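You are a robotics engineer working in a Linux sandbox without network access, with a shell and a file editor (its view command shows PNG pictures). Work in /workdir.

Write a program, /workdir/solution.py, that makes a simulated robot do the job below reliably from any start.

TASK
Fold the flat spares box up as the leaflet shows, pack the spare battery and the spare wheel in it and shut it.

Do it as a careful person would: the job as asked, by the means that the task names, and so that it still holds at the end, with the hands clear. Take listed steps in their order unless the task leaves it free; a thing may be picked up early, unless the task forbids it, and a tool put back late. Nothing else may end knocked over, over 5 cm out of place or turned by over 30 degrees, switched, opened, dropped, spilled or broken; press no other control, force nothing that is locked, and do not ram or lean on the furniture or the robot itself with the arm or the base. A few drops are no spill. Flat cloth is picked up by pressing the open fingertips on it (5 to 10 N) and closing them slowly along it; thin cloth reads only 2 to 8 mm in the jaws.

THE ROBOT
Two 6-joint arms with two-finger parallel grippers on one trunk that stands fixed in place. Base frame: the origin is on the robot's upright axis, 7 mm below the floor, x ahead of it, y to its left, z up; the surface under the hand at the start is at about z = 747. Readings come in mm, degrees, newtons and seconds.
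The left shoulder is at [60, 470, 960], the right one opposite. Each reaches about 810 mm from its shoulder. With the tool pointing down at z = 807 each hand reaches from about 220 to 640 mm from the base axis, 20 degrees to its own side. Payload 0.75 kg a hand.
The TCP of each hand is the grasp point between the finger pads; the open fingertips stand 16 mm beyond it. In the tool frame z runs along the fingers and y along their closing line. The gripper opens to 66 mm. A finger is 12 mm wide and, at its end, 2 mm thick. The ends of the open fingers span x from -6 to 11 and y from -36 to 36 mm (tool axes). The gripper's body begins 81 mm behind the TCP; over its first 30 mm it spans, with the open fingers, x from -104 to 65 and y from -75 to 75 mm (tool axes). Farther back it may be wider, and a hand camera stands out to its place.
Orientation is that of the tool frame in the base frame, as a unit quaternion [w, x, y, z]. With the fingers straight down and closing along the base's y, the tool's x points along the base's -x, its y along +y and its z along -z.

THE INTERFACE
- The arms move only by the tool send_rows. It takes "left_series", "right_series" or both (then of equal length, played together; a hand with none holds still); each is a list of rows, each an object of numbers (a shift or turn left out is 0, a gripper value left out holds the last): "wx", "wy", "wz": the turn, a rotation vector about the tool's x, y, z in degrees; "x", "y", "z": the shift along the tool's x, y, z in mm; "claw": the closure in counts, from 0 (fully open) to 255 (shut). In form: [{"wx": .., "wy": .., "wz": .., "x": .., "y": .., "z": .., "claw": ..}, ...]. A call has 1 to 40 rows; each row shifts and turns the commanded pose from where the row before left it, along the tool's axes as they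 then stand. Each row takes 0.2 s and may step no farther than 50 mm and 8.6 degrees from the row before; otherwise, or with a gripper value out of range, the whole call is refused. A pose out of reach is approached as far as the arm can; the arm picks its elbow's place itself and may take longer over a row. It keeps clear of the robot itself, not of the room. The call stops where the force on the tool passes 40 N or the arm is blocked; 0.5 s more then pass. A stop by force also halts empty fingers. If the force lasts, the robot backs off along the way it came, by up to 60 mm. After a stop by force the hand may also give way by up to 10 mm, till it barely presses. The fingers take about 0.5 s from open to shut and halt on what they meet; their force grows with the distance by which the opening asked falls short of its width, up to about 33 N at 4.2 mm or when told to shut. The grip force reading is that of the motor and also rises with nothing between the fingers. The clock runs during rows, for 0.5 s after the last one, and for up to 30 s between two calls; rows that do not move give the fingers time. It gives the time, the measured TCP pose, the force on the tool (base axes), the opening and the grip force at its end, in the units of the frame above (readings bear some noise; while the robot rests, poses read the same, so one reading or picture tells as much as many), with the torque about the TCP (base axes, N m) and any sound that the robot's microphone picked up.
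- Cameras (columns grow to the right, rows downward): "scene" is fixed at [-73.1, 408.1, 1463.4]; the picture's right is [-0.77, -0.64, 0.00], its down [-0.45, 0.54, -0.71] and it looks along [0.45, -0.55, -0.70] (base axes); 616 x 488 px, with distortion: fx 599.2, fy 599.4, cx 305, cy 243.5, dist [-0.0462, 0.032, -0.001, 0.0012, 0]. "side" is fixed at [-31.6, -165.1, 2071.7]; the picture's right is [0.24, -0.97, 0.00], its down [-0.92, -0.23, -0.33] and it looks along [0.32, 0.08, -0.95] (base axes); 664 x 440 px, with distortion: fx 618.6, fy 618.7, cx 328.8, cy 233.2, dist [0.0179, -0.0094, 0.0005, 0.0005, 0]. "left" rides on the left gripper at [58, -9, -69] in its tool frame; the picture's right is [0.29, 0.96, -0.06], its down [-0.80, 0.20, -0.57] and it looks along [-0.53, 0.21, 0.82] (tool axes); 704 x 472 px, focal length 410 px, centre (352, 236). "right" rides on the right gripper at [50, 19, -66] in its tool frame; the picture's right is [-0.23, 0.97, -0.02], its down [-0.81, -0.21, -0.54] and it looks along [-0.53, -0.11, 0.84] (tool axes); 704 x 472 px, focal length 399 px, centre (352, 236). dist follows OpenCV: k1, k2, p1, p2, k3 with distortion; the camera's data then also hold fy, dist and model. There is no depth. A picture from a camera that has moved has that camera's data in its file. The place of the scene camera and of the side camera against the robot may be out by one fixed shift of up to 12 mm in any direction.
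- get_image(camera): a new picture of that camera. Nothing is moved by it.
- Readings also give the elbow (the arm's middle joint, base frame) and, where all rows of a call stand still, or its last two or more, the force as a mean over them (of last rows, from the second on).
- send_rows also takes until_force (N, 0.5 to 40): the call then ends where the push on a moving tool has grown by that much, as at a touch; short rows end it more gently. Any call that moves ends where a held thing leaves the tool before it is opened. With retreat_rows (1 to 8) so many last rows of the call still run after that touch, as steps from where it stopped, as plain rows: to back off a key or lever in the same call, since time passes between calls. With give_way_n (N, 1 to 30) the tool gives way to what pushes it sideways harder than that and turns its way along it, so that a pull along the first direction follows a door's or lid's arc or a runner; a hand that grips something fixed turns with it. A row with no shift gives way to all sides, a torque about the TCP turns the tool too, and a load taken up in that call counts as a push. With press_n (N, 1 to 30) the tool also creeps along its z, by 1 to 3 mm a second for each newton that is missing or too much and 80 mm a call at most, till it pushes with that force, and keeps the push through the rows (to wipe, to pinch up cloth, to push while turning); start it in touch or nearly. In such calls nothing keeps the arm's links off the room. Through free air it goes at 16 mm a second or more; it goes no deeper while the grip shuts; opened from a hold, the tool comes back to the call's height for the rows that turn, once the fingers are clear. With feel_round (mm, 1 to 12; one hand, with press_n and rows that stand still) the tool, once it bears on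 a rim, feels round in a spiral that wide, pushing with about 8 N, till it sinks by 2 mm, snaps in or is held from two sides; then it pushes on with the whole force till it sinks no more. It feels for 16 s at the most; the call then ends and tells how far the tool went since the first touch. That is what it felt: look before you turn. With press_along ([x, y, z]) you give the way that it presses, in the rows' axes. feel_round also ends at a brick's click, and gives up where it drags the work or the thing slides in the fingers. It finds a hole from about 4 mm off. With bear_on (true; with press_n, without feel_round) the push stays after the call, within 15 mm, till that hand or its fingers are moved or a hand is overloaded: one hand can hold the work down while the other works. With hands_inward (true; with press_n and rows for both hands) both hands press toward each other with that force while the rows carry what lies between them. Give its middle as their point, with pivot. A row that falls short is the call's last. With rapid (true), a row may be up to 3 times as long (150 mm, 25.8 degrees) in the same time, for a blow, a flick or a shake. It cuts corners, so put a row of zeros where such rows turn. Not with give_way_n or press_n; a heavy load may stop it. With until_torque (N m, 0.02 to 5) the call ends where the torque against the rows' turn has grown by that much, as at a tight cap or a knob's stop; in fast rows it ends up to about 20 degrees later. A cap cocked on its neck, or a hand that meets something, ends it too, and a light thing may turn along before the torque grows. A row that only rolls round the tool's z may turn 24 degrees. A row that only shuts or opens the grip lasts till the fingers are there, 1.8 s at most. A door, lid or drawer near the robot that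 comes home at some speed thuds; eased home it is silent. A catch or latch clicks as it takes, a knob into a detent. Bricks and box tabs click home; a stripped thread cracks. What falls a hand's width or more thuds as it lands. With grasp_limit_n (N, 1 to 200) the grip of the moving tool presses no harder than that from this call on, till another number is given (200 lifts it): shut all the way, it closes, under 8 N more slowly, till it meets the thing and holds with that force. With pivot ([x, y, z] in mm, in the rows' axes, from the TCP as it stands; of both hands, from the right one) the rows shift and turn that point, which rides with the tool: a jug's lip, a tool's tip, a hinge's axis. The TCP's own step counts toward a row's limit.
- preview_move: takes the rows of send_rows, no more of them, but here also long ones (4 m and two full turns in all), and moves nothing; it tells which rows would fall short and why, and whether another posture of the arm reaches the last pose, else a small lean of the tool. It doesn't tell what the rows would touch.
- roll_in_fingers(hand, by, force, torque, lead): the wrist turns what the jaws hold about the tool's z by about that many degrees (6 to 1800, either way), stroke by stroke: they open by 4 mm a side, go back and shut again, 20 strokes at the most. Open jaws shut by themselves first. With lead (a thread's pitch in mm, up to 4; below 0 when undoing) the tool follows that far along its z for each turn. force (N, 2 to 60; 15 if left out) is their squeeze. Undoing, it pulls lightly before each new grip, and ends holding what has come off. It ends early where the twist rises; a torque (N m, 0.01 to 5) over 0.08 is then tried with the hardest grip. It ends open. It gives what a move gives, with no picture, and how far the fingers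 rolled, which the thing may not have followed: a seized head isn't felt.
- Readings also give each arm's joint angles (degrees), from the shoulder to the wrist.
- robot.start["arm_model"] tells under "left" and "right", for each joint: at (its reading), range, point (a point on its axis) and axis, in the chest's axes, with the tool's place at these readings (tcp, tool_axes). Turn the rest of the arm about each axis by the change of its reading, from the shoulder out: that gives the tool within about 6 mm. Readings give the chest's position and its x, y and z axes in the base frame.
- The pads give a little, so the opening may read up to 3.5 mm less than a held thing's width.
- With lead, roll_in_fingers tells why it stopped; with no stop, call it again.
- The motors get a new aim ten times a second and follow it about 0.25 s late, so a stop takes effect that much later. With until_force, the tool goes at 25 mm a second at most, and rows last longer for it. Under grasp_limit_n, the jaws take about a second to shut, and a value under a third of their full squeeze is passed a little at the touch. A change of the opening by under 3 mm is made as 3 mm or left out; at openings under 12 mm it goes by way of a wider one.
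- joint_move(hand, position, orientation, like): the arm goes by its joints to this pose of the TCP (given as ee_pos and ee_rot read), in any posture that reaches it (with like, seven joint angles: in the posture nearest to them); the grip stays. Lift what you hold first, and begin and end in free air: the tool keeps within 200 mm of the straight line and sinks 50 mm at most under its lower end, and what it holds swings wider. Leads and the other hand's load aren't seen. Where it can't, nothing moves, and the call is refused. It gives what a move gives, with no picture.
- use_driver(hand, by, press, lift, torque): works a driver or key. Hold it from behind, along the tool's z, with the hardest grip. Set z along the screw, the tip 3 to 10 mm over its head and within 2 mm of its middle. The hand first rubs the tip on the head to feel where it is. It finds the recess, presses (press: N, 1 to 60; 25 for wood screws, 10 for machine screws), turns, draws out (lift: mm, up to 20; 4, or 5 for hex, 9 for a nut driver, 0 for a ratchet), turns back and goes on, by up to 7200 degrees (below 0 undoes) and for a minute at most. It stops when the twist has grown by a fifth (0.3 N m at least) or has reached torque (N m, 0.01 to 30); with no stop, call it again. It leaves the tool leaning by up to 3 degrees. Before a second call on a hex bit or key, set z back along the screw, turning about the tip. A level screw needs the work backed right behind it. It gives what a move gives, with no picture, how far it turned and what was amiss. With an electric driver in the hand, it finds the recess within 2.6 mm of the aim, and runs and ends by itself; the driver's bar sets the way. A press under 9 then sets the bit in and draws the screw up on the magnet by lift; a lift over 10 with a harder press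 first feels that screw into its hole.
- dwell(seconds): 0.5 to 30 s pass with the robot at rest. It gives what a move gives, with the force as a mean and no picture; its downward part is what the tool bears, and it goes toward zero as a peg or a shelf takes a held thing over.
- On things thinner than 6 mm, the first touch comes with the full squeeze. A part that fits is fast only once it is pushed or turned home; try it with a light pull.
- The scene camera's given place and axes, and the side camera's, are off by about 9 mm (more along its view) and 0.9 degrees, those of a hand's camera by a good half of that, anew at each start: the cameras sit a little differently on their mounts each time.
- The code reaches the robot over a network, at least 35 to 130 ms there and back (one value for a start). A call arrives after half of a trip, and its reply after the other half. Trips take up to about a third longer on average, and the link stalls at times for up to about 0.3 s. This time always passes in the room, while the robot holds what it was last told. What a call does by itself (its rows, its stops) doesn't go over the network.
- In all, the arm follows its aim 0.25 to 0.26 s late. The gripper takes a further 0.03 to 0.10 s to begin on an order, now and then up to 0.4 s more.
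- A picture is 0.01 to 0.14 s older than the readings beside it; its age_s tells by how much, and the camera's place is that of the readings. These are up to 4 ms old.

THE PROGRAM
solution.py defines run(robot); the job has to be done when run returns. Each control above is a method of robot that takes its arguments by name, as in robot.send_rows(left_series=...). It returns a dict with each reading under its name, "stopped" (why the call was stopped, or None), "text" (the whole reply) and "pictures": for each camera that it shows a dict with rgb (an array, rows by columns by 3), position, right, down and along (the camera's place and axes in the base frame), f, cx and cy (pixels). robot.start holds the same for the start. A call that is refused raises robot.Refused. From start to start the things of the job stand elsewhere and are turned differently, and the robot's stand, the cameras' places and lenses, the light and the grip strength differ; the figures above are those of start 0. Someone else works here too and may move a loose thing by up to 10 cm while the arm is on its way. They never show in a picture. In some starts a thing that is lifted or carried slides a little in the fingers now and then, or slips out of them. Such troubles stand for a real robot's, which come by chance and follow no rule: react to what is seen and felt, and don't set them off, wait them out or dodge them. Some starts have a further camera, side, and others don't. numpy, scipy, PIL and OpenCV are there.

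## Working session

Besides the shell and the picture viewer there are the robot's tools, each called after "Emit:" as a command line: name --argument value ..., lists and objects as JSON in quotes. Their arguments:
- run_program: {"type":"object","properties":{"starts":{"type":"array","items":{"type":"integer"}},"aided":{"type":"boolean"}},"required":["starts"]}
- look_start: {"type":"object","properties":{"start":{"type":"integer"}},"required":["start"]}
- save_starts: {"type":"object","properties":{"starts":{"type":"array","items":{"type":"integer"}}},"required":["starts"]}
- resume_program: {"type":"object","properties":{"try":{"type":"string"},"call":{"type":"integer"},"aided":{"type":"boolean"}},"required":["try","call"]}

Start 0 reads:
time_s: 0.0
left_ee_pos: [328.7, 132.0, 1006.6]
left_ee_rot: [-0.004, 0.001, 1.0, 0.004]
left_force: [0.9, 0.8, 0.2]
left_torque: [-0.02, -0.04, 0.0]
left_finger_gap: 66.0
left_grasp_force: 0.0
left_joint angles: [51.5, 15.1, 0.0, 80.3, 0.1, 85.4, 51.3]
left_elbow: [144.1, 364.0, 1234.0]
right_ee_pos: [264.9, -118.9, 1069.1]
right_ee_rot: [-0.003, 0.0, 1.0, -0.006]
right_force: [0.2, -0.3, -0.3]
right_torque: [0.0, 0.01, -0.03]
right_finger_gap: 66.0
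right_grasp_force: 0.0
right_joint angles: [59.8, 9.9, 0.0, 75.6, 0.0, 95.3, 59.7]
right_elbow: [116.1, -375.1, 1245.2]
chest position: [-0.0, -0.0, 959.9]
chest axes: [[1.0, 0.0, 0.0], [0.0, 1.0, 0.0], [0.0, 0.0, 1.0]]
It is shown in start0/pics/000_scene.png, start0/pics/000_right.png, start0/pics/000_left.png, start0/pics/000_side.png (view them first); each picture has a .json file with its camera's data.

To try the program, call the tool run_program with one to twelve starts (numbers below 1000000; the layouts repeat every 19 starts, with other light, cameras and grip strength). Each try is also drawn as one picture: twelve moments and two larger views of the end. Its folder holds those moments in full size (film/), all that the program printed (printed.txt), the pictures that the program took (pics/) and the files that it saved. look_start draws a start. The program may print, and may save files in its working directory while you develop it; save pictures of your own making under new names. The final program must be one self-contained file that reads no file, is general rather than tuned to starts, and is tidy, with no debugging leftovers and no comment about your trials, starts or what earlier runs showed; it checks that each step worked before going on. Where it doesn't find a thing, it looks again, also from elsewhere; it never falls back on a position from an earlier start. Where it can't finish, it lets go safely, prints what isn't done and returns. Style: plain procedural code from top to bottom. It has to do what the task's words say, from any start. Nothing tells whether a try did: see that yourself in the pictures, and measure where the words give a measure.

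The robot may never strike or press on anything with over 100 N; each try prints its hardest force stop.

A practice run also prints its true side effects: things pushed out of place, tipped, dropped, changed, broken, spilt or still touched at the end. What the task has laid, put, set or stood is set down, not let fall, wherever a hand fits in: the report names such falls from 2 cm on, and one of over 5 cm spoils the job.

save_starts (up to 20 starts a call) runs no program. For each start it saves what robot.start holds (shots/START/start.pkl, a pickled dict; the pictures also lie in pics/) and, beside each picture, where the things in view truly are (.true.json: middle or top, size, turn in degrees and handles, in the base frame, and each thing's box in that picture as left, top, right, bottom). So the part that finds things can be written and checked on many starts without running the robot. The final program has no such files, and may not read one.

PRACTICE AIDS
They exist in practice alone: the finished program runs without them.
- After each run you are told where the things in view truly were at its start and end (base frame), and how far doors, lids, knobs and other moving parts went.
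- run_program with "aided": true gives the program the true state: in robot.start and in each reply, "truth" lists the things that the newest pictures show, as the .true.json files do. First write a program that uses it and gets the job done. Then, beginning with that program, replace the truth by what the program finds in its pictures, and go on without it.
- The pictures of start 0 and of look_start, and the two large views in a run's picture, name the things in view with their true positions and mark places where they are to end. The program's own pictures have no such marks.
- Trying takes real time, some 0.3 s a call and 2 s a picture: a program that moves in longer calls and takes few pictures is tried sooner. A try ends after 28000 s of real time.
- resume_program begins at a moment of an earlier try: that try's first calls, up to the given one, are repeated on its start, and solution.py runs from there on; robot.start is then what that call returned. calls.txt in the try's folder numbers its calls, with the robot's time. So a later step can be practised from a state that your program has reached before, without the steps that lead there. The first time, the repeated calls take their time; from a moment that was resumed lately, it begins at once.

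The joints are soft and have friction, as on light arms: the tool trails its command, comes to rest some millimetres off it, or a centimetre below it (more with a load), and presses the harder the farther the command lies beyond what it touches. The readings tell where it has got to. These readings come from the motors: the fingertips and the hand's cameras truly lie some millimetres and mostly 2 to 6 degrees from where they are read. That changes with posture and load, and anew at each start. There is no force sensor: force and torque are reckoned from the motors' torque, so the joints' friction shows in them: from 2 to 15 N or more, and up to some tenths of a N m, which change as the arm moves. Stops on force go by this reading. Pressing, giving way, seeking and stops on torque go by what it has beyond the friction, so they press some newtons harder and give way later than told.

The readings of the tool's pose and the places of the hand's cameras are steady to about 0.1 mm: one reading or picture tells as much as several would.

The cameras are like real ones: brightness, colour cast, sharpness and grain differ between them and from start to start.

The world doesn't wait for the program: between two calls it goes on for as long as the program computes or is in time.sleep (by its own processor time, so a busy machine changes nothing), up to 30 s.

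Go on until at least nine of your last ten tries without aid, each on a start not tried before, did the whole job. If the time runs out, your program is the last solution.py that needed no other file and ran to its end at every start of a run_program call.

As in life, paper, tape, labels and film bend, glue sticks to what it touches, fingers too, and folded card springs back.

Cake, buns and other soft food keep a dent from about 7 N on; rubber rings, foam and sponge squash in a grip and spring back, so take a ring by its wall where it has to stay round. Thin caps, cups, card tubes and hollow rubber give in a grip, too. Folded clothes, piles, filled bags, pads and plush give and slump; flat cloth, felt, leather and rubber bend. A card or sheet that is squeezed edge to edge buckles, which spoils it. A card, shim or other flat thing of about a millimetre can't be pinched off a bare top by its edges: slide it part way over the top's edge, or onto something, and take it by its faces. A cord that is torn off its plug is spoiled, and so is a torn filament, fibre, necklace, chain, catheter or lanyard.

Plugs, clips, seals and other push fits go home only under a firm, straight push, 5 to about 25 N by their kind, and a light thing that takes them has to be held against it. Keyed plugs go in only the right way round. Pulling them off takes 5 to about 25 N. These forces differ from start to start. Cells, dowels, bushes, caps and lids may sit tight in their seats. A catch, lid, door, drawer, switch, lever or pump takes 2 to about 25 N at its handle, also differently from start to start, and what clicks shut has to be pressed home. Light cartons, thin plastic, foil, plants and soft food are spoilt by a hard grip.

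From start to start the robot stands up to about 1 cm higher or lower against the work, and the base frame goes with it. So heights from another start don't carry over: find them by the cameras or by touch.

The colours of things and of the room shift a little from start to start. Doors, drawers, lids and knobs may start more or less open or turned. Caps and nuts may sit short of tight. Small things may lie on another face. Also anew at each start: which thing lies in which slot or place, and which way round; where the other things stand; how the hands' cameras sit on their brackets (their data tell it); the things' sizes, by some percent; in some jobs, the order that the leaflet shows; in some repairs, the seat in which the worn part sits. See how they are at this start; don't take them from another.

```bash
cd /workdir; ls -laR . | head -50; cat start0/pics/*.json; nproc; python3 -c "import cv2,scipy,numpy;print(cv2.__version__,scipy.__version__,numpy.__version__)"; pip list 2>/dev/null
```

```text
.:
total 16
drwxr-xr-x  4 agent agent 4096 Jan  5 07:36 .
drwxr-xr-x 22 root  root  4096 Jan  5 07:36 ..
drwxr-xr-x  2 agent agent 4096 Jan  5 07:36 pics
drwxr-xr-x  3 agent agent 4096 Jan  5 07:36 start0

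./pics:
total 8
drwxr-xr-x 2 agent agent 4096 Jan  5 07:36 .
drwxr-xr-x 4 agent agent 4096 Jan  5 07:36 ..

./start0:
total 12
drwxr-xr-x 3 agent agent 4096 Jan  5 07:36 .
drwxr-xr-x 4 agent agent 4096 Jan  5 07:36 ..
drwxr-xr-x 2 agent agent 4096 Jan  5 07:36 pics

./start0/pics:
total 1840
drwxr-xr-x 2 agent agent   4096 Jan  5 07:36 .
drwxr-xr-x 3 agent agent   4096 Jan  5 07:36 ..
-rw-r--r-- 1 agent agent    193 Jan  1  1970 000_left.json
-rw-r--r-- 1 agent agent 372784 Jan  1  1970 000_left.png
-rw-r--r-- 1 agent agent    194 Jan  1  1970 000_right.json
-rw-r--r-- 1 agent agent 538644 Jan  1  1970 000_right.png
-rw-r--r-- 1 agent agent    272 Jan  1  1970 000_scene.json
-rw-r--r-- 1 agent agent 457025 Jan  1  1970 000_scene.png
-rw-r--r-- 1 agent agent    272 Jan  1  1970 000_side.json
-rw-r--r-- 1 agent agent 480611 Jan  1  1970 000_side.png
{"position": [270.7, 122.7, 1076.5], "right": [-0.283, 0.9566, 0.0687], "down": [0.803, 0.1972, 0.5623], "along": [0.5245, 0.2143, -0.824], "f": 409.8, "cx": 352.0, "cy": 236.0, "age_s": 0.093}{"position": [215.8, -100.1, 1134.0], "right": [0.234, 0.9722, 0.0066], "down": [0.8157, -0.2, 0.5428], "along": [0.5291, -0.1217, -0.8398], "f": 399.0, "cx": 352.0, "cy": 236.0, "age_s": 0.081}{"position": [-73.1, 408.1, 1463.4], "right": [-0.7717, -0.636, 0.0], "down": [-0.4484, 0.544, -0.7093], "along": [0.4511, -0.5473, -0.7049], "f": 599.2, "cx": 305.0, "cy": 243.5, "fy": 599.4, "dist": [-0.0462, 0.032, -0.001, 0.0012, 0], "model": "radial", "age_s": 0.101}{"position": [-31.6, -165.1, 2071.7], "right": [0.2421, -0.9702, 0.0], "down": [-0.917, -0.2289, -0.3268], "along": [0.3171, 0.0791, -0.9451], "f": 618.6, "cx": 328.8, "cy": 233.2, "fy": 618.7, "dist": [0.0179, -0.0094, 0.0005, 0.0005, 0], "model": "radial", "age_s": 0.1}2
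4.12.0 1.16.1 2.3.5
```

View /workdir/start0/pics/000_scene.png

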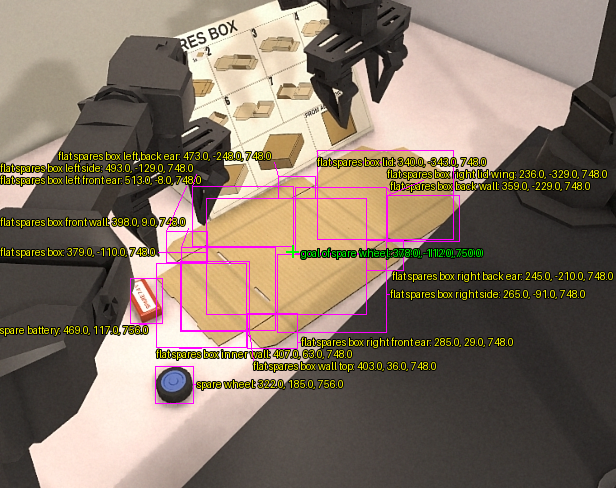

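View /workdir/start0/pics/000_right.png

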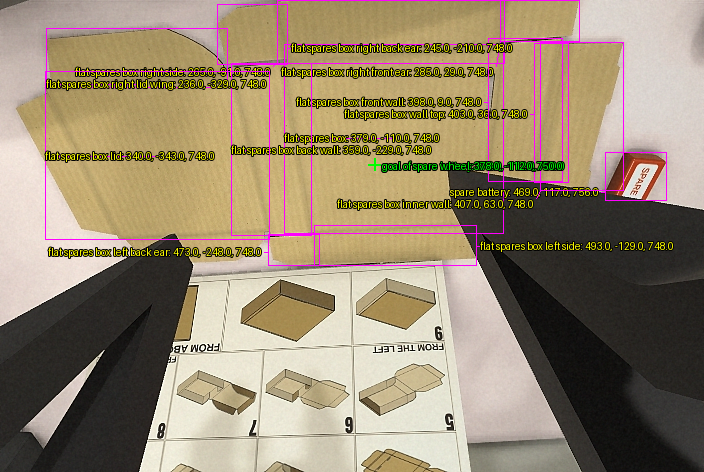

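View /workdir/start0/pics/000_left.png

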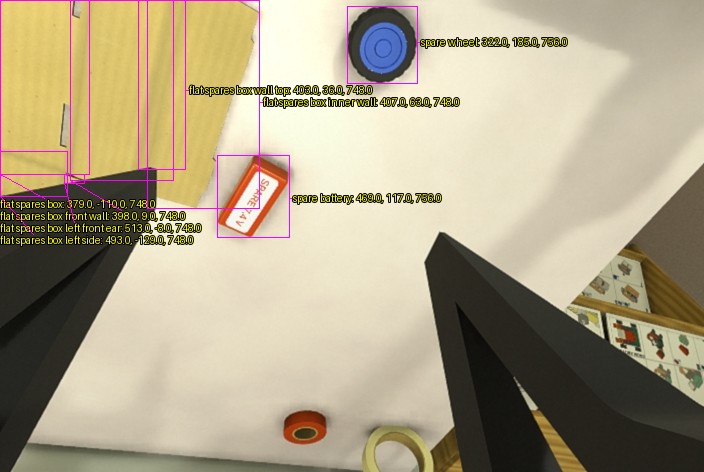

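View /workdir/start0/pics/000_side.png

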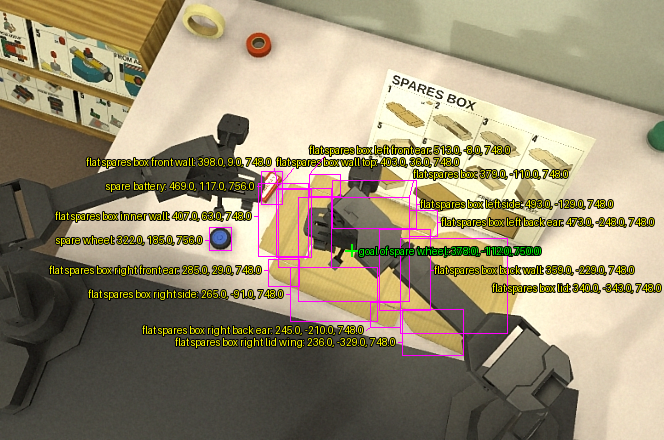

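Emit:
save_starts --starts '[0,1,2,3,4,5,6,7,8,9,10,11,12,13,14,15,16,17,18,19]'

```text
shots/0: start.pkl, pics/000_scene.true.json, pics/000_right.true.json, pics/000_left.true.json, pics/000_side.true.json
shots/1: start.pkl, pics/000_scene.true.json, pics/000_right.true.json, pics/000_left.true.json, pics/000_side.true.json
shots/2: start.pkl, pics/000_scene.true.json, pics/000_right.true.json, pics/000_left.true.json, pics/000_side.true.json
shots/3: start.pkl, pics/000_scene.true.json, pics/000_right.true.json, pics/000_left.true.json, pics/000_side.true.json
shots/4: start.pkl, pics/000_scene.true.json, pics/000_right.true.json, pics/000_left.true.json, pics/000_side.true.json
shots/5: start.pkl, pics/000_scene.true.json, pics/000_right.true.json, pics/000_left.true.json, pics/000_side.true.json
shots/6: start.pkl, pics/000_scene.true.json, pics/000_right.true.json, pics/000_left.true.json, pics/000_side.true.json
shots/7: start.pkl, pics/000_scene.true.json, pics/000_right.true.json, pics/000_left.true.json, pics/000_side.true.json
shots/8: start.pkl, pics/000_scene.true.json, pics/000_right.true.json, pics/000_left.true.json, pics/000_side.true.json
shots/9: start.pkl, pics/000_scene.true.json, pics/000_right.true.json, pics/000_left.true.json, pics/000_side.true.json
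shots/10: start.pkl, pics/000_scene.true.json, pics/000_right.true.json, pics/000_left.true.json, pics/000_side.true.json
shots/11: start.pkl, pics/000_scene.true.json, pics/000_right.true.json, pics/000_left.true.json, pics/000_side.true.json
shots/12: start.pkl, pics/000_scene.true.json, pics/000_right.true.json, pics/000_left.true.json, pics/000_side.true.json
shots/13: start.pkl, pics/000_scene.true.json, pics/000_right.true.json, pics/000_left.true.json, pics/000_side.true.json
shots/14: start.pkl, pics/000_scene.true.json, pics/000_right.true.json, pics/000_left.true.json, pics/000_side.true.json
shots/15: start.pkl, pics/000_scene.true.json, pics/000_right.true.json, pics/000_left.true.json, pics/000_side.true.json
shots/16: start.pkl, pics/000_scene.true.json, pics/000_right.true.json, pics/000_left.true.json, pics/000_side.true.json
shots/17: start.pkl, pics/000_scene.true.json, pics/000_right.true.json, pics/000_left.true.json, pics/000_side.true.json
shots/18: start.pkl, pics/000_scene.true.json, pics/000_right.true.json, pics/000_left.true.json, pics/000_side.true.json
shots/19: start.pkl, pics/000_scene.true.json, pics/000_right.true.json, pics/000_left.true.json, pics/000_side.true.json
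```

```bash
cd /workdir; ls shots/0/pics; cat shots/0/pics/000_scene.true.json; echo; cat shots/0/pics/000_side.true.json; python3 -c "
import pickle
d=pickle.load(open('shots/0/start.pkl','rb'))
for k,v in d.items():
    if k!='pictures': print(k,':',v)
for k,v in d['pictures'].items(): print(k,{a:(b if a!='rgb' else b.shape) for a,b in v.items()})
"; free -g; python3 -c "import mujoco"; python3 -c "import matplotlib"; which gcc g++
```

```text
000_left.json
000_left.png
000_left.true.json
000_right.json
000_right.png
000_right.true.json
000_scene.json
000_scene.png
000_scene.true.json
000_side.json
000_side.png
000_side.true.json
{"time_s": 0.0, "things": [{"name": "flat spares box", "centre": [379.0, -110.0, 748.0], "size": [183.0, 193.0, 3.0], "yaw": 171.0, "tilt": 0, "foot_top_z": [747.0, 750.0], "box": [206, 198, 366, 314]}, {"name": "spare battery", "centre": [469.0, 117.0, 756.0], "size": [70.0, 34.0, 19.0], "yaw": -18.0, "tilt": 0, "foot_top_z": [747.0, 766.0], "box": [130, 278, 162, 323]}, {"name": "flat spares box inside", "top": [378.0, -112.0, 750.0], "size": [156.0, 156.0], "yaw": 171.0}, {"name": "spare wheel", "centre": [322.0, 185.0, 756.0], "size": [48.0, 48.0, 19.0], "yaw": -71.0, "tilt": 0, "foot_top_z": [747.0, 766.0], "box": [155, 366, 193, 403]}, {"name": "flat spares box inner wall", "centre": [407.0, 63.0, 748.0], "handles": [[410.0, 78.0, 748.0]], "moves": "turns", "axis": [0.99, -0.16, 0.0], "pivot": [403.0, 39.0, 748.0], "now": 0.0, "shut_open": [90.0, 0.0], "box": [156, 263, 246, 347]}, {"name": "flat spares box right front ear", "centre": [285.0, 29.0, 748.0], "handles": [[292.0, 51.0, 748.0]], "moves": "turns", "axis": [0.99, -0.16, 0.0], "pivot": [279.0, 1.0, 748.0], "now": -0.0, "shut_open": [90.0, 0.0], "box": [247, 313, 297, 348]}, {"name":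 "flat spares box wall top", "centre": [403.0, 36.0, 748.0], "moves": "turns", "axis": [0.99, -0.16, 0.0], "pivot": [402.0, 32.0, 748.0], "now": -0.0, "shut_open": [90.0, 0.0], "box": [180, 261, 249, 331]}, {"name": "flat spares box front wall", "centre": [398.0, 9.0, 748.0], "moves": "turns", "axis": [0.99, -0.16, 0.0], "pivot": [394.0, -15.0, 748.0], "now": -0.0, "shut_open": [90.0, 0.0], "box": [181, 247, 275, 330]}, {"name": "flat spares box right side", "centre": [265.0, -91.0, 748.0], "moves": "turns", "axis": [0.16, 0.99, 0.0], "pivot": [288.0, -95.0, 748.0], "now": 0.0, "shut_open": [90.0, 0.0], "box": [277, 254, 386, 332]}, {"name": "flat spares box right back ear", "centre": [245.0, -210.0, 748.0], "handles": [[246.0, -231.0, 748.0]], "moves": "turns", "axis": [-0.99, 0.16, 0.0], "pivot": [249.0, -183.0, 748.0], "now": 0.0, "shut_open": [90.0, 0.0], "box": [366, 240, 403, 270]}, {"name": "flat spares box left front ear", "centre": [513.0, -8.0, 748.0], "handles": [[507.0, 16.0, 748.0]], "moves": "turns", "axis": [0.99, -0.16, 0.0], "pivot": [509.0, -37.0, 748.0], "now": -0.0, "shut_open": [90.0, 0.0], "box": [166, 231, 207, 262]}, {"name": "flat spares box back wall", "centre": [359.0, -229.0, 748.0], "moves": "turns", "axis": [-0.99, 0.16, 0.0], "pivot": [363.0, -206.0, 748.0], "now": -0.0, "shut_open": [90.0, 0.0], "box": [295, 187, 386, 253]}, {"name": "flat spares box right lid wing", "centre": [236.0, -329.0, 748.0], "handles": [[221.0, -338.0, 748.0]], "moves": "turns", "axis": [0.16, 0.99, 0.0], "pivot": [255.0, -329.0, 748.0], "now": 0.0, "shut_open": [90.0, 0.0], "box": [387, 195, 459, 241]}, {"name": "flat spares box left side", "centre": [493.0, -129.0, 748.0], "moves": "turns", "axis": [-0.16, -0.99, 0.0], "pivot": [469.0, -125.0, 748.0], "now": 0.0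, "shut_open": [90.0, 0.0], "box": [192, 186, 293, 246]}, {"name": "flat spares box lid", "centre": [340.0, -343.0, 748.0], "moves": "turns", "axis": [-0.99, 0.16, 0.0], "pivot": [355.0, -253.0, 748.0], "now": 0.0, "shut_open": [90.0, 0.0], "box": [317, 150, 453, 239]}, {"name": "flat spares box left back ear", "centre": [473.0, -248.0, 748.0], "handles": [[460.0, -266.0, 748.0]], "moves": "turns", "axis": [-0.99, 0.16, 0.0], "pivot": [478.0, -221.0, 748.0], "now": 0.0, "shut_open": [90.0, 0.0], "box": [278, 176, 315, 198]}]}
{"time_s": 0.0, "things": [{"name": "flat spares box", "centre": [379.0, -110.0, 748.0], "size": [183.0, 193.0, 3.0], "yaw": 171.0, "tilt": 0, "foot_top_z": [747.0, 750.0], "box": [298, 197, 409, 301]}, {"name": "spare battery", "centre": [469.0, 117.0, 756.0], "size": [70.0, 34.0, 19.0], "yaw": -18.0, "tilt": 0, "foot_top_z": [747.0, 766.0], "box": [261, 171, 282, 204]}, {"name": "flat spares box inside", "top": [378.0, -112.0, 750.0], "size": [156.0, 156.0], "yaw": 171.0}, {"name": "spare wheel", "centre": [322.0, 185.0, 756.0], "size": [48.0, 48.0, 19.0], "yaw": -71.0, "tilt": 0, "foot_top_z": [747.0, 766.0], "box": [209, 227, 231, 250]}, {"name": "flat spares box inner wall", "centre": [407.0, 63.0, 748.0], "handles": [[410.0, 78.0, 748.0]], "moves": "turns", "axis": [0.99, -0.16, 0.0], "pivot": [403.0, 39.0, 748.0], "now": 0.0, "shut_open": [90.0, 0.0], "box": [258, 183, 308, 256]}, {"name": "flat spares box right front ear", "centre": [285.0, 29.0, 748.0], "handles": [[292.0, 51.0, 748.0]], "moves": "turns", "axis": [0.99, -0.16, 0.0], "pivot": [279.0, 1.0, 748.0], "now": -0.0, "shut_open": [90.0, 0.0], "box": [268, 259, 299, 286]}, {"name": "flat spares box wall top", "centre": [403.0, 36.0, 748.0], "moves": "turns", "axis": [0.99, -0.16, 0.0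], "pivot": [402.0, 32.0, 748.0], "now": -0.0, "shut_open": [90.0, 0.0], "box": [276, 189, 311, 257]}, {"name": "flat spares box front wall", "centre": [398.0, 9.0, 748.0], "moves": "turns", "axis": [0.99, -0.16, 0.0], "pivot": [394.0, -15.0, 748.0], "now": -0.0, "shut_open": [90.0, 0.0], "box": [278, 188, 331, 267]}, {"name": "flat spares box right side", "centre": [265.0, -91.0, 748.0], "moves": "turns", "axis": [0.16, 0.99, 0.0], "pivot": [288.0, -95.0, 748.0], "now": 0.0, "shut_open": [90.0, 0.0], "box": [290, 267, 377, 321]}, {"name": "flat spares box right back ear", "centre": [245.0, -210.0, 748.0], "handles": [[246.0, -231.0, 748.0]], "moves": "turns", "axis": [-0.99, 0.16, 0.0], "pivot": [249.0, -183.0, 748.0], "now": 0.0, "shut_open": [90.0, 0.0], "box": [370, 302, 400, 327]}, {"name": "flat spares box left front ear", "centre": [513.0, -8.0, 748.0], "handles": [[507.0, 16.0, 748.0]], "moves": "turns", "axis": [0.99, -0.16, 0.0], "pivot": [509.0, -37.0, 748.0], "now": -0.0, "shut_open": [90.0, 0.0], "box": [309, 174, 340, 196]}, {"name": "flat spares box back wall", "centre": [359.0, -229.0, 748.0], "moves": "turns", "axis": [-0.99, 0.16, 0.0], "pivot": [363.0, -206.0, 748.0], "now": -0.0, "shut_open": [90.0, 0.0], "box": [379, 229, 430, 310]}, {"name": "flat spares box right lid wing", "centre": [236.0, -329.0, 748.0], "handles": [[221.0, -338.0, 748.0]], "moves": "turns", "axis": [0.16, 0.99, 0.0], "pivot": [255.0, -329.0, 748.0], "now": 0.0, "shut_open": [90.0, 0.0], "box": [402, 309, 463, 355]}, {"name": "flat spares box left side", "centre": [493.0, -129.0, 748.0], "moves": "turns", "axis": [-0.16, -0.99, 0.0], "pivot": [469.0, -125.0, 748.0], "now": 0.0, "shut_open": [90.0, 0.0], "box": [332, 180, 416, 228]}, {"name": "flat spares box lid", "centre": [340.0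, -343.0, 748.0], "moves": "turns", "axis": [-0.99, 0.16, 0.0], "pivot": [355.0, -253.0, 748.0], "now": 0.0, "shut_open": [90.0, 0.0], "box": [400, 238, 507, 333]}, {"name": "flat spares box left back ear", "centre": [473.0, -248.0, 748.0], "handles": [[460.0, -266.0, 748.0]], "moves": "turns", "axis": [-0.99, 0.16, 0.0], "pivot": [478.0, -221.0, 748.0], "now": 0.0, "shut_open": [90.0, 0.0], "box": [409, 210, 437, 236]}]}stopped : None
text : time_s: 0.0
left_ee_pos: [328.7, 132.0, 1006.6]
left_ee_rot: [-0.004, 0.001, 1.0, 0.004]
left_force: [0.9, 0.8, 0.2]
left_torque: [-0.02, -0.04, 0.0]
left_finger_gap: 66.0
left_grasp_force: 0.0
left_joint angles: [51.5, 15.1, 0.0, 80.3, 0.1, 85.4, 51.3]
left_elbow: [144.1, 364.0, 1234.0]
right_ee_pos: [264.9, -118.9, 1069.1]
right_ee_rot: [-0.003, 0.0, 1.0, -0.006]
right_force: [0.2, -0.3, -0.3]
right_torque: [0.0, 0.01, -0.03]
right_finger_gap: 66.0
right_grasp_force: 0.0
right_joint angles: [59.8, 9.9, 0.0, 75.6, 0.0, 95.3, 59.7]
right_elbow: [116.1, -375.1, 1245.2]
chest position: [-0.0, -0.0, 959.9]
chest axes: [[1.0, 0.0, 0.0], [0.0, 1.0, 0.0], [0.0, 0.0, 1.0]]
time_s : 0.0
left_ee_pos : [328.7, 132.0, 1006.6]
left_ee_rot : [-0.004, 0.001, 1.0, 0.004]
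left_force : [0.9, 0.8, 0.2]
left_torque : [-0.02, -0.04, 0.0]
left_finger_gap : 66.0
left_grasp_force : 0.0
left_joint angles : [51.5, 15.1, 0.0, 80.3, 0.1, 85.4, 51.3]
left_elbow : [144.1, 364.0, 1234.0]
right_ee_pos : [264.9, -118.9, 1069.1]
right_ee_rot : [-0.003, 0.0, 1.0, -0.006]
right_force : [0.2, -0.3, -0.3]
right_torque : [0.0, 0.01, -0.03]
right_finger_gap : 66.0
right_grasp_force : 0.0
right_joint angles : [59.8, 9.9, 0.0, 75.6, 0.0, 95.3, 59.7]
right_elbow : [116.1, -375.1, 1245.2]
chest position : [-0.0, -0.0, 959.9]
chest axes : [[1.0, 0.0, 0.0], [0.0, 1.0, 0.0], [0.0, 0.0, 1.0]]
arm_model : {'left': {'at': [51.48, 15.05, 0.0, 80.28, 0.08, 85.39, 51.3], 'range': [[-175.0, 175.0], [-104.0, 70.0], [0.0, 0.0], [2.0, 178.0], [-175.0, 175.0], [-105.0, 126.0], [-175.0, 175.0]], 'point': [[60.0, 470.0, -48.0], [60.0, 470.0, 0.0], [60.0, 470.0, 0.0], [144.3, 364.0, 274.2], [268.4, 208.2, 255.7], [330.4, 130.3, 246.4], [329.4, 131.3, 141.6]], 'axis': [[0.0, 0.0, -1.0], [0.7824, 0.6228, 0.0], [0.0, 0.0, 0.0], [0.7824, 0.6228, 0.0], [-0.6201, 0.779, 0.0929], [0.7823, 0.6229, -0.0014], [0.0089, -0.0089, 0.9999]], 'slides': [False, False, False, False, False, False, False], 'tcp': [328.7, 132.1, 46.6], 'tool_axes': [[-1.0, 0.0022, 0.0081], [0.0022, 1.0, 0.0089], [-0.0081, 0.0089, -0.9999]]}, 'right': {'at': [59.76, 9.9, 0.0, 75.59, 0.0, 95.3, 59.67], 'range': [[-175.0, 175.0], [-104.0, 70.0], [0.0, 0.0], [2.0, 178.0], [-175.0, 175.0], [-105.0, 126.0], [-175.0, 175.0]], 'point': [[60.0, -470.0, -48.1], [60.0, -470.0, 0.0], [60.0, -470.0, 0.0], [115.5, -374.8, 285.3], [215.9, -202.5, 301.1], [266.1, -116.4, 308.9], [265.4, -117.6, 204.2]], 'axis': [[0.0, 0.0, 1.0], [-0.8639, 0.5036, 0.0], [0.0, 0.0, 0.0], [-0.8639, 0.5036, 0.0], [0.502, 0.8613, 0.0787], [-0.8639, 0.5036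, -0.0001], [-0.0069, -0.0119, -0.9999]], 'slides': [False, False, False, False, False, False, False], 'tcp': [264.8, -118.8, 109.2], 'tool_axes': [[-1.0, -0.0007, 0.0061], [-0.0008, 0.9999, -0.0119], [-0.0061, -0.0119, -0.9999]]}}
scene {'position': array([ -73.1,  408.1, 1463.4]), 'right': array([-0.7717, -0.636 ,  0.    ]), 'down': array([-0.4484,  0.544 , -0.7093]), 'along': array([ 0.4511, -0.5473, -0.7049]), 'f': 599.2, 'cx': 305.0, 'cy': 243.5, 'fy': 599.4, 'dist': array([-0.0462,  0.032 , -0.001 ,  0.0012,  0.    ]), 'model': 'radial', 'age_s': 0.101, 'rgb': (488, 616, 3)}
right {'position': array([ 215.8, -100.1, 1134. ]), 'right': array([0.234 , 0.9722, 0.0066]), 'down': array([ 0.8157, -0.2   ,  0.5428]), 'along': array([ 0.5291, -0.1217, -0.8398]), 'f': 399.0, 'cx': 352.0, 'cy': 236.0, 'age_s': 0.081, 'rgb': (472, 704, 3)}
left {'position': array([ 270.7,  122.7, 1076.5]), 'right': array([-0.283 ,  0.9566,  0.0687]), 'down': array([0.803 , 0.1972, 0.5623]), 'along': array([ 0.5245,  0.2143, -0.824 ]), 'f': 409.8, 'cx': 352.0, 'cy': 236.0, 'age_s': 0.093, 'rgb': (472, 704, 3)}
side {'position': array([ -31.6, -165.1, 2071.7]), 'right': array([ 0.2421, -0.9702,  0.    ]), 'down': array([-0.917 , -0.2289, -0.3268]), 'along': array([ 0.3171,  0.0791, -0.9451]), 'f': 618.6, 'cx': 328.8, 'cy': 233.2, 'fy': 618.7, 'dist': array([ 0.0179, -0.0094,  0.0005,  0.0005,  0.    ]), 'model': 'radial', 'age_s': 0.1, 'rgb': (440, 664, 3)}
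               total        used        free      shared  buff/cache   available
Mem:               3           0           3           0           0           3
Swap:              0           0           0Traceback (most recent call last):
  File "<string>", line 1, in <module>
    import matplotlib
ModuleNotFoundError: No module named 'matplotlib'
which: no gcc in (/usr/local/sbin:/usr/local/bin:/usr/sbin:/usr/bin:/sbin:/bin)
which: no g++ in (/usr/local/sbin:/usr/local/bin:/usr/sbin:/usr/bin:/sbin:/bin)
```

```bash
cd /workdir; python3 -c "import mujoco; print(mujoco.__version__)"; python3 -V; cat > summ.py <<'E'
import json,glob,pickle
for s in range(20):
    T={}
    for f in glob.glob(f'shots/{s}/pics/*.true.json'):
        for t in json.load(open(f))['things']: T[t['name']]=t
    d=pickle.load(open(f'shots/{s}/start.pkl','rb'))
    b=T['flat spares box']
    print(s,list(d['pictures']),'box',b['centre'],b['size'],b['yaw'],'bat',*[T['spare battery'][k] for k in('centre','size','yaw')],'wheel',*[T['spare wheel'][k] for k in('centre','size')])
    if s==0: print(list(T))
    print('    ',[k for k in T if not k.startswith('flat') and not k.startswith('spare')], d['left_ee_pos'],d['right_ee_pos'],d['pictures']['scene']['position'],d['pictures'].get('side',{}).get('position'))
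E
python3 summ.py
python3 -c "
from PIL import Image
for cam in ['scene','side']:
  for k in range(2):
    W=Image.new('RGB',(616*3,488*3))
    for i in range(9):
        try: W.paste(Image.open(f'shots/{k*9+i+1}/pics/000_{cam}.png'),(616*(i%3),488*(i//3)))
        except Exception as e: print(e)
    W.save(f'pics/m_{cam}{k}.png')
"
```

```text
3.10.0
Python 3.13.15
0 ['scene', 'right', 'left', 'side'] box [379.0, -110.0, 748.0] [183.0, 193.0, 3.0] 171.0 bat [469.0, 117.0, 756.0] [70.0, 34.0, 19.0] -18.0 wheel [322.0, 185.0, 756.0] [48.0, 48.0, 19.0]
['flat spares box', 'spare battery', 'flat spares box inside', 'spare wheel', 'flat spares box inner wall', 'flat spares box right front ear', 'flat spares box wall top', 'flat spares box front wall', 'flat spares box right side', 'flat spares box right back ear', 'flat spares box left front ear', 'flat spares box back wall', 'flat spares box right lid wing', 'flat spares box left side', 'flat spares box lid', 'flat spares box left back ear']
     [] [328.7, 132.0, 1006.6] [264.9, -118.9, 1069.1] [ -73.1  408.1 1463.4] [ -31.6 -165.1 2071.7]
1 ['scene', 'right', 'left', 'side'] box [404.0, -110.0, 735.0] [183.0, 193.0, 3.0] -154.0 bat [478.0, 206.0, 743.0] [70.0, 34.0, 19.0] 7.0 wheel [369.0, 152.0, 743.0] [48.0, 48.0, 19.0]
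     [] [321.2, 148.8, 1025.5] [323.1, -146.2, 1060.9] [ 162.1 -720.3 1519.6] [ 186.2   24.5 1748. ]
2 ['scene', 'right', 'left', 'side'] box [464.0, -113.0, 743.0] [183.0, 193.0, 3.0] -167.0 bat [395.0, 226.0, 751.0] [70.0, 34.0, 19.0] -21.0 wheel [477.0, 269.0, 751.0] [54.0, 54.0, 19.0]
     [] [361.7, 211.0, 1038.5] [324.0, -142.8, 1027.3] [ 100.7 -728.4 1478. ] [ 515.1 -205.  1803.1]
3 ['scene', 'right', 'left', 'side'] box [343.0, -90.0, 742.0] [183.0, 193.0, 3.0] -165.0 bat [507.0, 170.0, 750.0] [70.0, 34.0, 19.0] 16.0 wheel [349.0, 190.0, 749.0] [55.0, 55.0, 17.0]
     [] [324.8, 142.7, 1061.4] [277.6, -83.3, 1046.3] [  -5.1 -783.3 1324.3] [  62.8 -517.8 2016.6]
4 ['scene', 'right', 'left', 'side'] box [385.0, -94.0, 744.0] [183.0, 193.0, 3.0] 161.0 bat [505.0, 164.0, 752.0] [70.0, 34.0, 19.0] -36.0 wheel [340.0, 167.0, 751.0] [49.0, 49.0, 17.0]
     [] [373.6, 188.9, 977.7] [320.4, -151.6, 1026.5] [-138.   385.1 1324.7] [ 172.8  -93.1 1718.1]
5 ['scene', 'right', 'left', 'side'] box [428.0, -71.0, 748.0] [183.0, 193.0, 3.0] -165.0 bat [452.0, 240.0, 756.0] [70.0, 34.0, 19.0] 33.0 wheel [320.0, 269.0, 756.0] [53.0, 53.0, 19.0]
     [] [312.6, 167.5, 1063.9] [333.2, -119.8, 1011.3] [-183.9  437.6 1399.5] [ 219.3 -176.6 1796.2]
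6 ['scene', 'right', 'left', 'side'] box [385.0, -94.0, 735.0] [183.0, 193.0, 3.0] -167.0 bat [496.0, 184.0, 743.0] [70.0, 34.0, 19.0] 31.0 wheel [403.0, 148.0, 743.0] [51.0, 51.0, 19.0]
     [] [392.4, 143.2, 961.0] [375.1, -183.5, 968.7] [  95.4 -777.4 1307.2] [ 218.9  -98.5 1719.6]
7 ['scene', 'right', 'left', 'side'] box [368.0, 7.0, 743.0] [183.0, 193.0, 3.0] -164.0 bat [462.0, 269.0, 751.0] [70.0, 34.0, 19.0] -12.0 wheel [299.0, 307.0, 750.0] [51.0, 51.0, 17.0]
     [] [357.5, 267.7, 1078.6] [347.1, -67.9, 983.2] [ 285.7 -647.  1511.2] [ 158.3   76.3 1759.2]
8 ['scene', 'right', 'left', 'side'] box [292.0, -41.0, 751.0] [183.0, 193.0, 3.0] -173.0 bat [422.0, 256.0, 759.0] [70.0, 34.0, 19.0] 19.0 wheel [283.0, 226.0, 760.0] [56.0, 56.0, 19.0]
     [] [306.1, 179.3, 1072.8] [339.5, -98.8, 993.4] [-207.2  430.8 1362.5] [-126.5   29.7 2024.8]
9 ['scene', 'right', 'left', 'side'] box [346.0, -121.0, 735.0] [183.0, 193.0, 3.0] -178.0 bat [390.0, 200.0, 743.0] [70.0, 34.0, 19.0] 0.0 wheel [240.0, 191.0, 743.0] [53.0, 53.0, 18.0]
     [] [273.8, 95.4, 1053.9] [398.7, -123.0, 961.5] [-148.9  457.  1309. ] [ 189.  -205.  1743.2]
10 ['scene', 'right', 'left', 'side'] box [390.0, -187.0, 735.0] [183.0, 193.0, 3.0] 179.0 bat [449.0, 105.0, 743.0] [70.0, 34.0, 19.0] -31.0 wheel [343.0, 54.0, 743.0] [53.0, 53.0, 17.0]
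     [] [281.6, 71.3, 1061.1] [314.9, -162.6, 1041.4] [ 137.4 -784.1 1477. ] [  26.5 -119.7 2046.5]
11 ['scene', 'right', 'left', 'side'] box [382.0, -166.0, 739.0] [183.0, 193.0, 3.0] 161.0 bat [463.0, 76.0, 747.0] [70.0, 34.0, 19.0] -10.0 wheel [324.0, 148.0, 747.0] [48.0, 48.0, 19.0]
     [] [331.4, 125.2, 1009.1] [362.2, -209.9, 1024.5] [  30.4 -675.  1576.7] [  84.2  -50.6 1750.1]
12 ['scene', 'right', 'left', 'side'] box [381.0, -208.0, 744.0] [183.0, 193.0, 3.0] 178.0 bat [409.0, 128.0, 752.0] [70.0, 34.0, 19.0] -11.0 wheel [311.0, 101.0, 752.0] [54.0, 54.0, 19.0]
     [] [278.6, 80.6, 1057.2] [347.6, -232.4, 1049.4] [  28.5 -856.7 1420.7] [ 538.9 -169.7 1741. ]
13 ['scene', 'right', 'left', 'side'] box [353.0, -229.0, 739.0] [183.0, 193.0, 3.0] 131.0 bat [456.0, 53.0, 747.0] [70.0, 34.0, 19.0] -10.0 wheel [294.0, 68.0, 746.0] [51.0, 51.0, 18.0]
     [] [285.3, 52.8, 1052.8] [366.1, -304.9, 1063.3] [ -30.2 -859.7 1371.7] [  29.7  -18.9 1696.5]
14 ['scene', 'right', 'left', 'side'] box [322.0, -132.0, 738.0] [183.0, 193.0, 3.0] 179.0 bat [424.0, 113.0, 746.0] [70.0, 34.0, 19.0] -39.0 wheel [336.0, 127.0, 745.0] [54.0, 54.0, 17.0]
     [] [325.1, 140.9, 1055.7] [334.1, -117.0, 980.7] [ 111.9 -859.1 1295.1] [  51.7 -180.1 1678. ]
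15 ['scene', 'right', 'left', 'side'] box [326.0, -178.0, 741.0] [183.0, 193.0, 3.0] 175.0 bat [430.0, 103.0, 749.0] [70.0, 34.0, 19.0] -42.0 wheel [293.0, 127.0, 748.0] [54.0, 54.0, 17.0]
     [] [348.8, 63.9, 1012.8] [360.1, -212.9, 992.4] [ 760.8 -451.2 1637.7] [-185.1 -132.9 2059.6]
16 ['scene', 'right', 'left', 'side'] box [284.0, -156.0, 745.0] [183.0, 193.0, 3.0] 179.0 bat [373.0, 132.0, 753.0] [70.0, 34.0, 19.0] 13.0 wheel [281.0, 101.0, 753.0] [51.0, 51.0, 19.0]
     [] [278.2, 81.5, 1057.6] [364.5, -205.4, 1040.4] [ 839.7 -298.8 1562.1] [   7.2 -402.3 2054.4]
17 ['scene', 'right', 'left', 'side'] box [326.0, -220.0, 746.0] [183.0, 193.0, 3.0] 174.0 bat [397.0, 127.0, 754.0] [70.0, 34.0, 19.0] 10.0 wheel [291.0, 127.0, 754.0] [50.0, 50.0, 19.0]
     [] [349.5, 56.9, 1022.1] [470.6, -367.4, 997.2] [-147.   242.8 1526.5] [ -63.8 -162.5 2085.8]
18 ['scene', 'right', 'left', 'side'] box [296.0, -127.0, 736.0] [183.0, 193.0, 3.0] -165.0 bat [380.0, 94.0, 744.0] [70.0, 34.0, 19.0] 1.0 wheel [256.0, 103.0, 744.0] [49.0, 49.0, 18.0]
     [] [347.2, 69.0, 971.5] [439.5, -270.1, 1000.7] [ -73.9  305.  1486.4] [ 111.1 -248.5 1724.4]
19 ['scene', 'right', 'left', 'side'] box [379.0, -110.0, 748.0] [183.0, 193.0, 3.0] 171.0 bat [469.0, 117.0, 756.0] [70.0, 34.0, 19.0] -18.0 wheel [322.0, 185.0, 756.0] [48.0, 48.0, 19.0]
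     [] [325.1, 141.0, 1018.6] [322.4, -147.1, 1010.7] [ 608.9 -525.7 1592.7] [-274.7 -581.3 1872.4]
```

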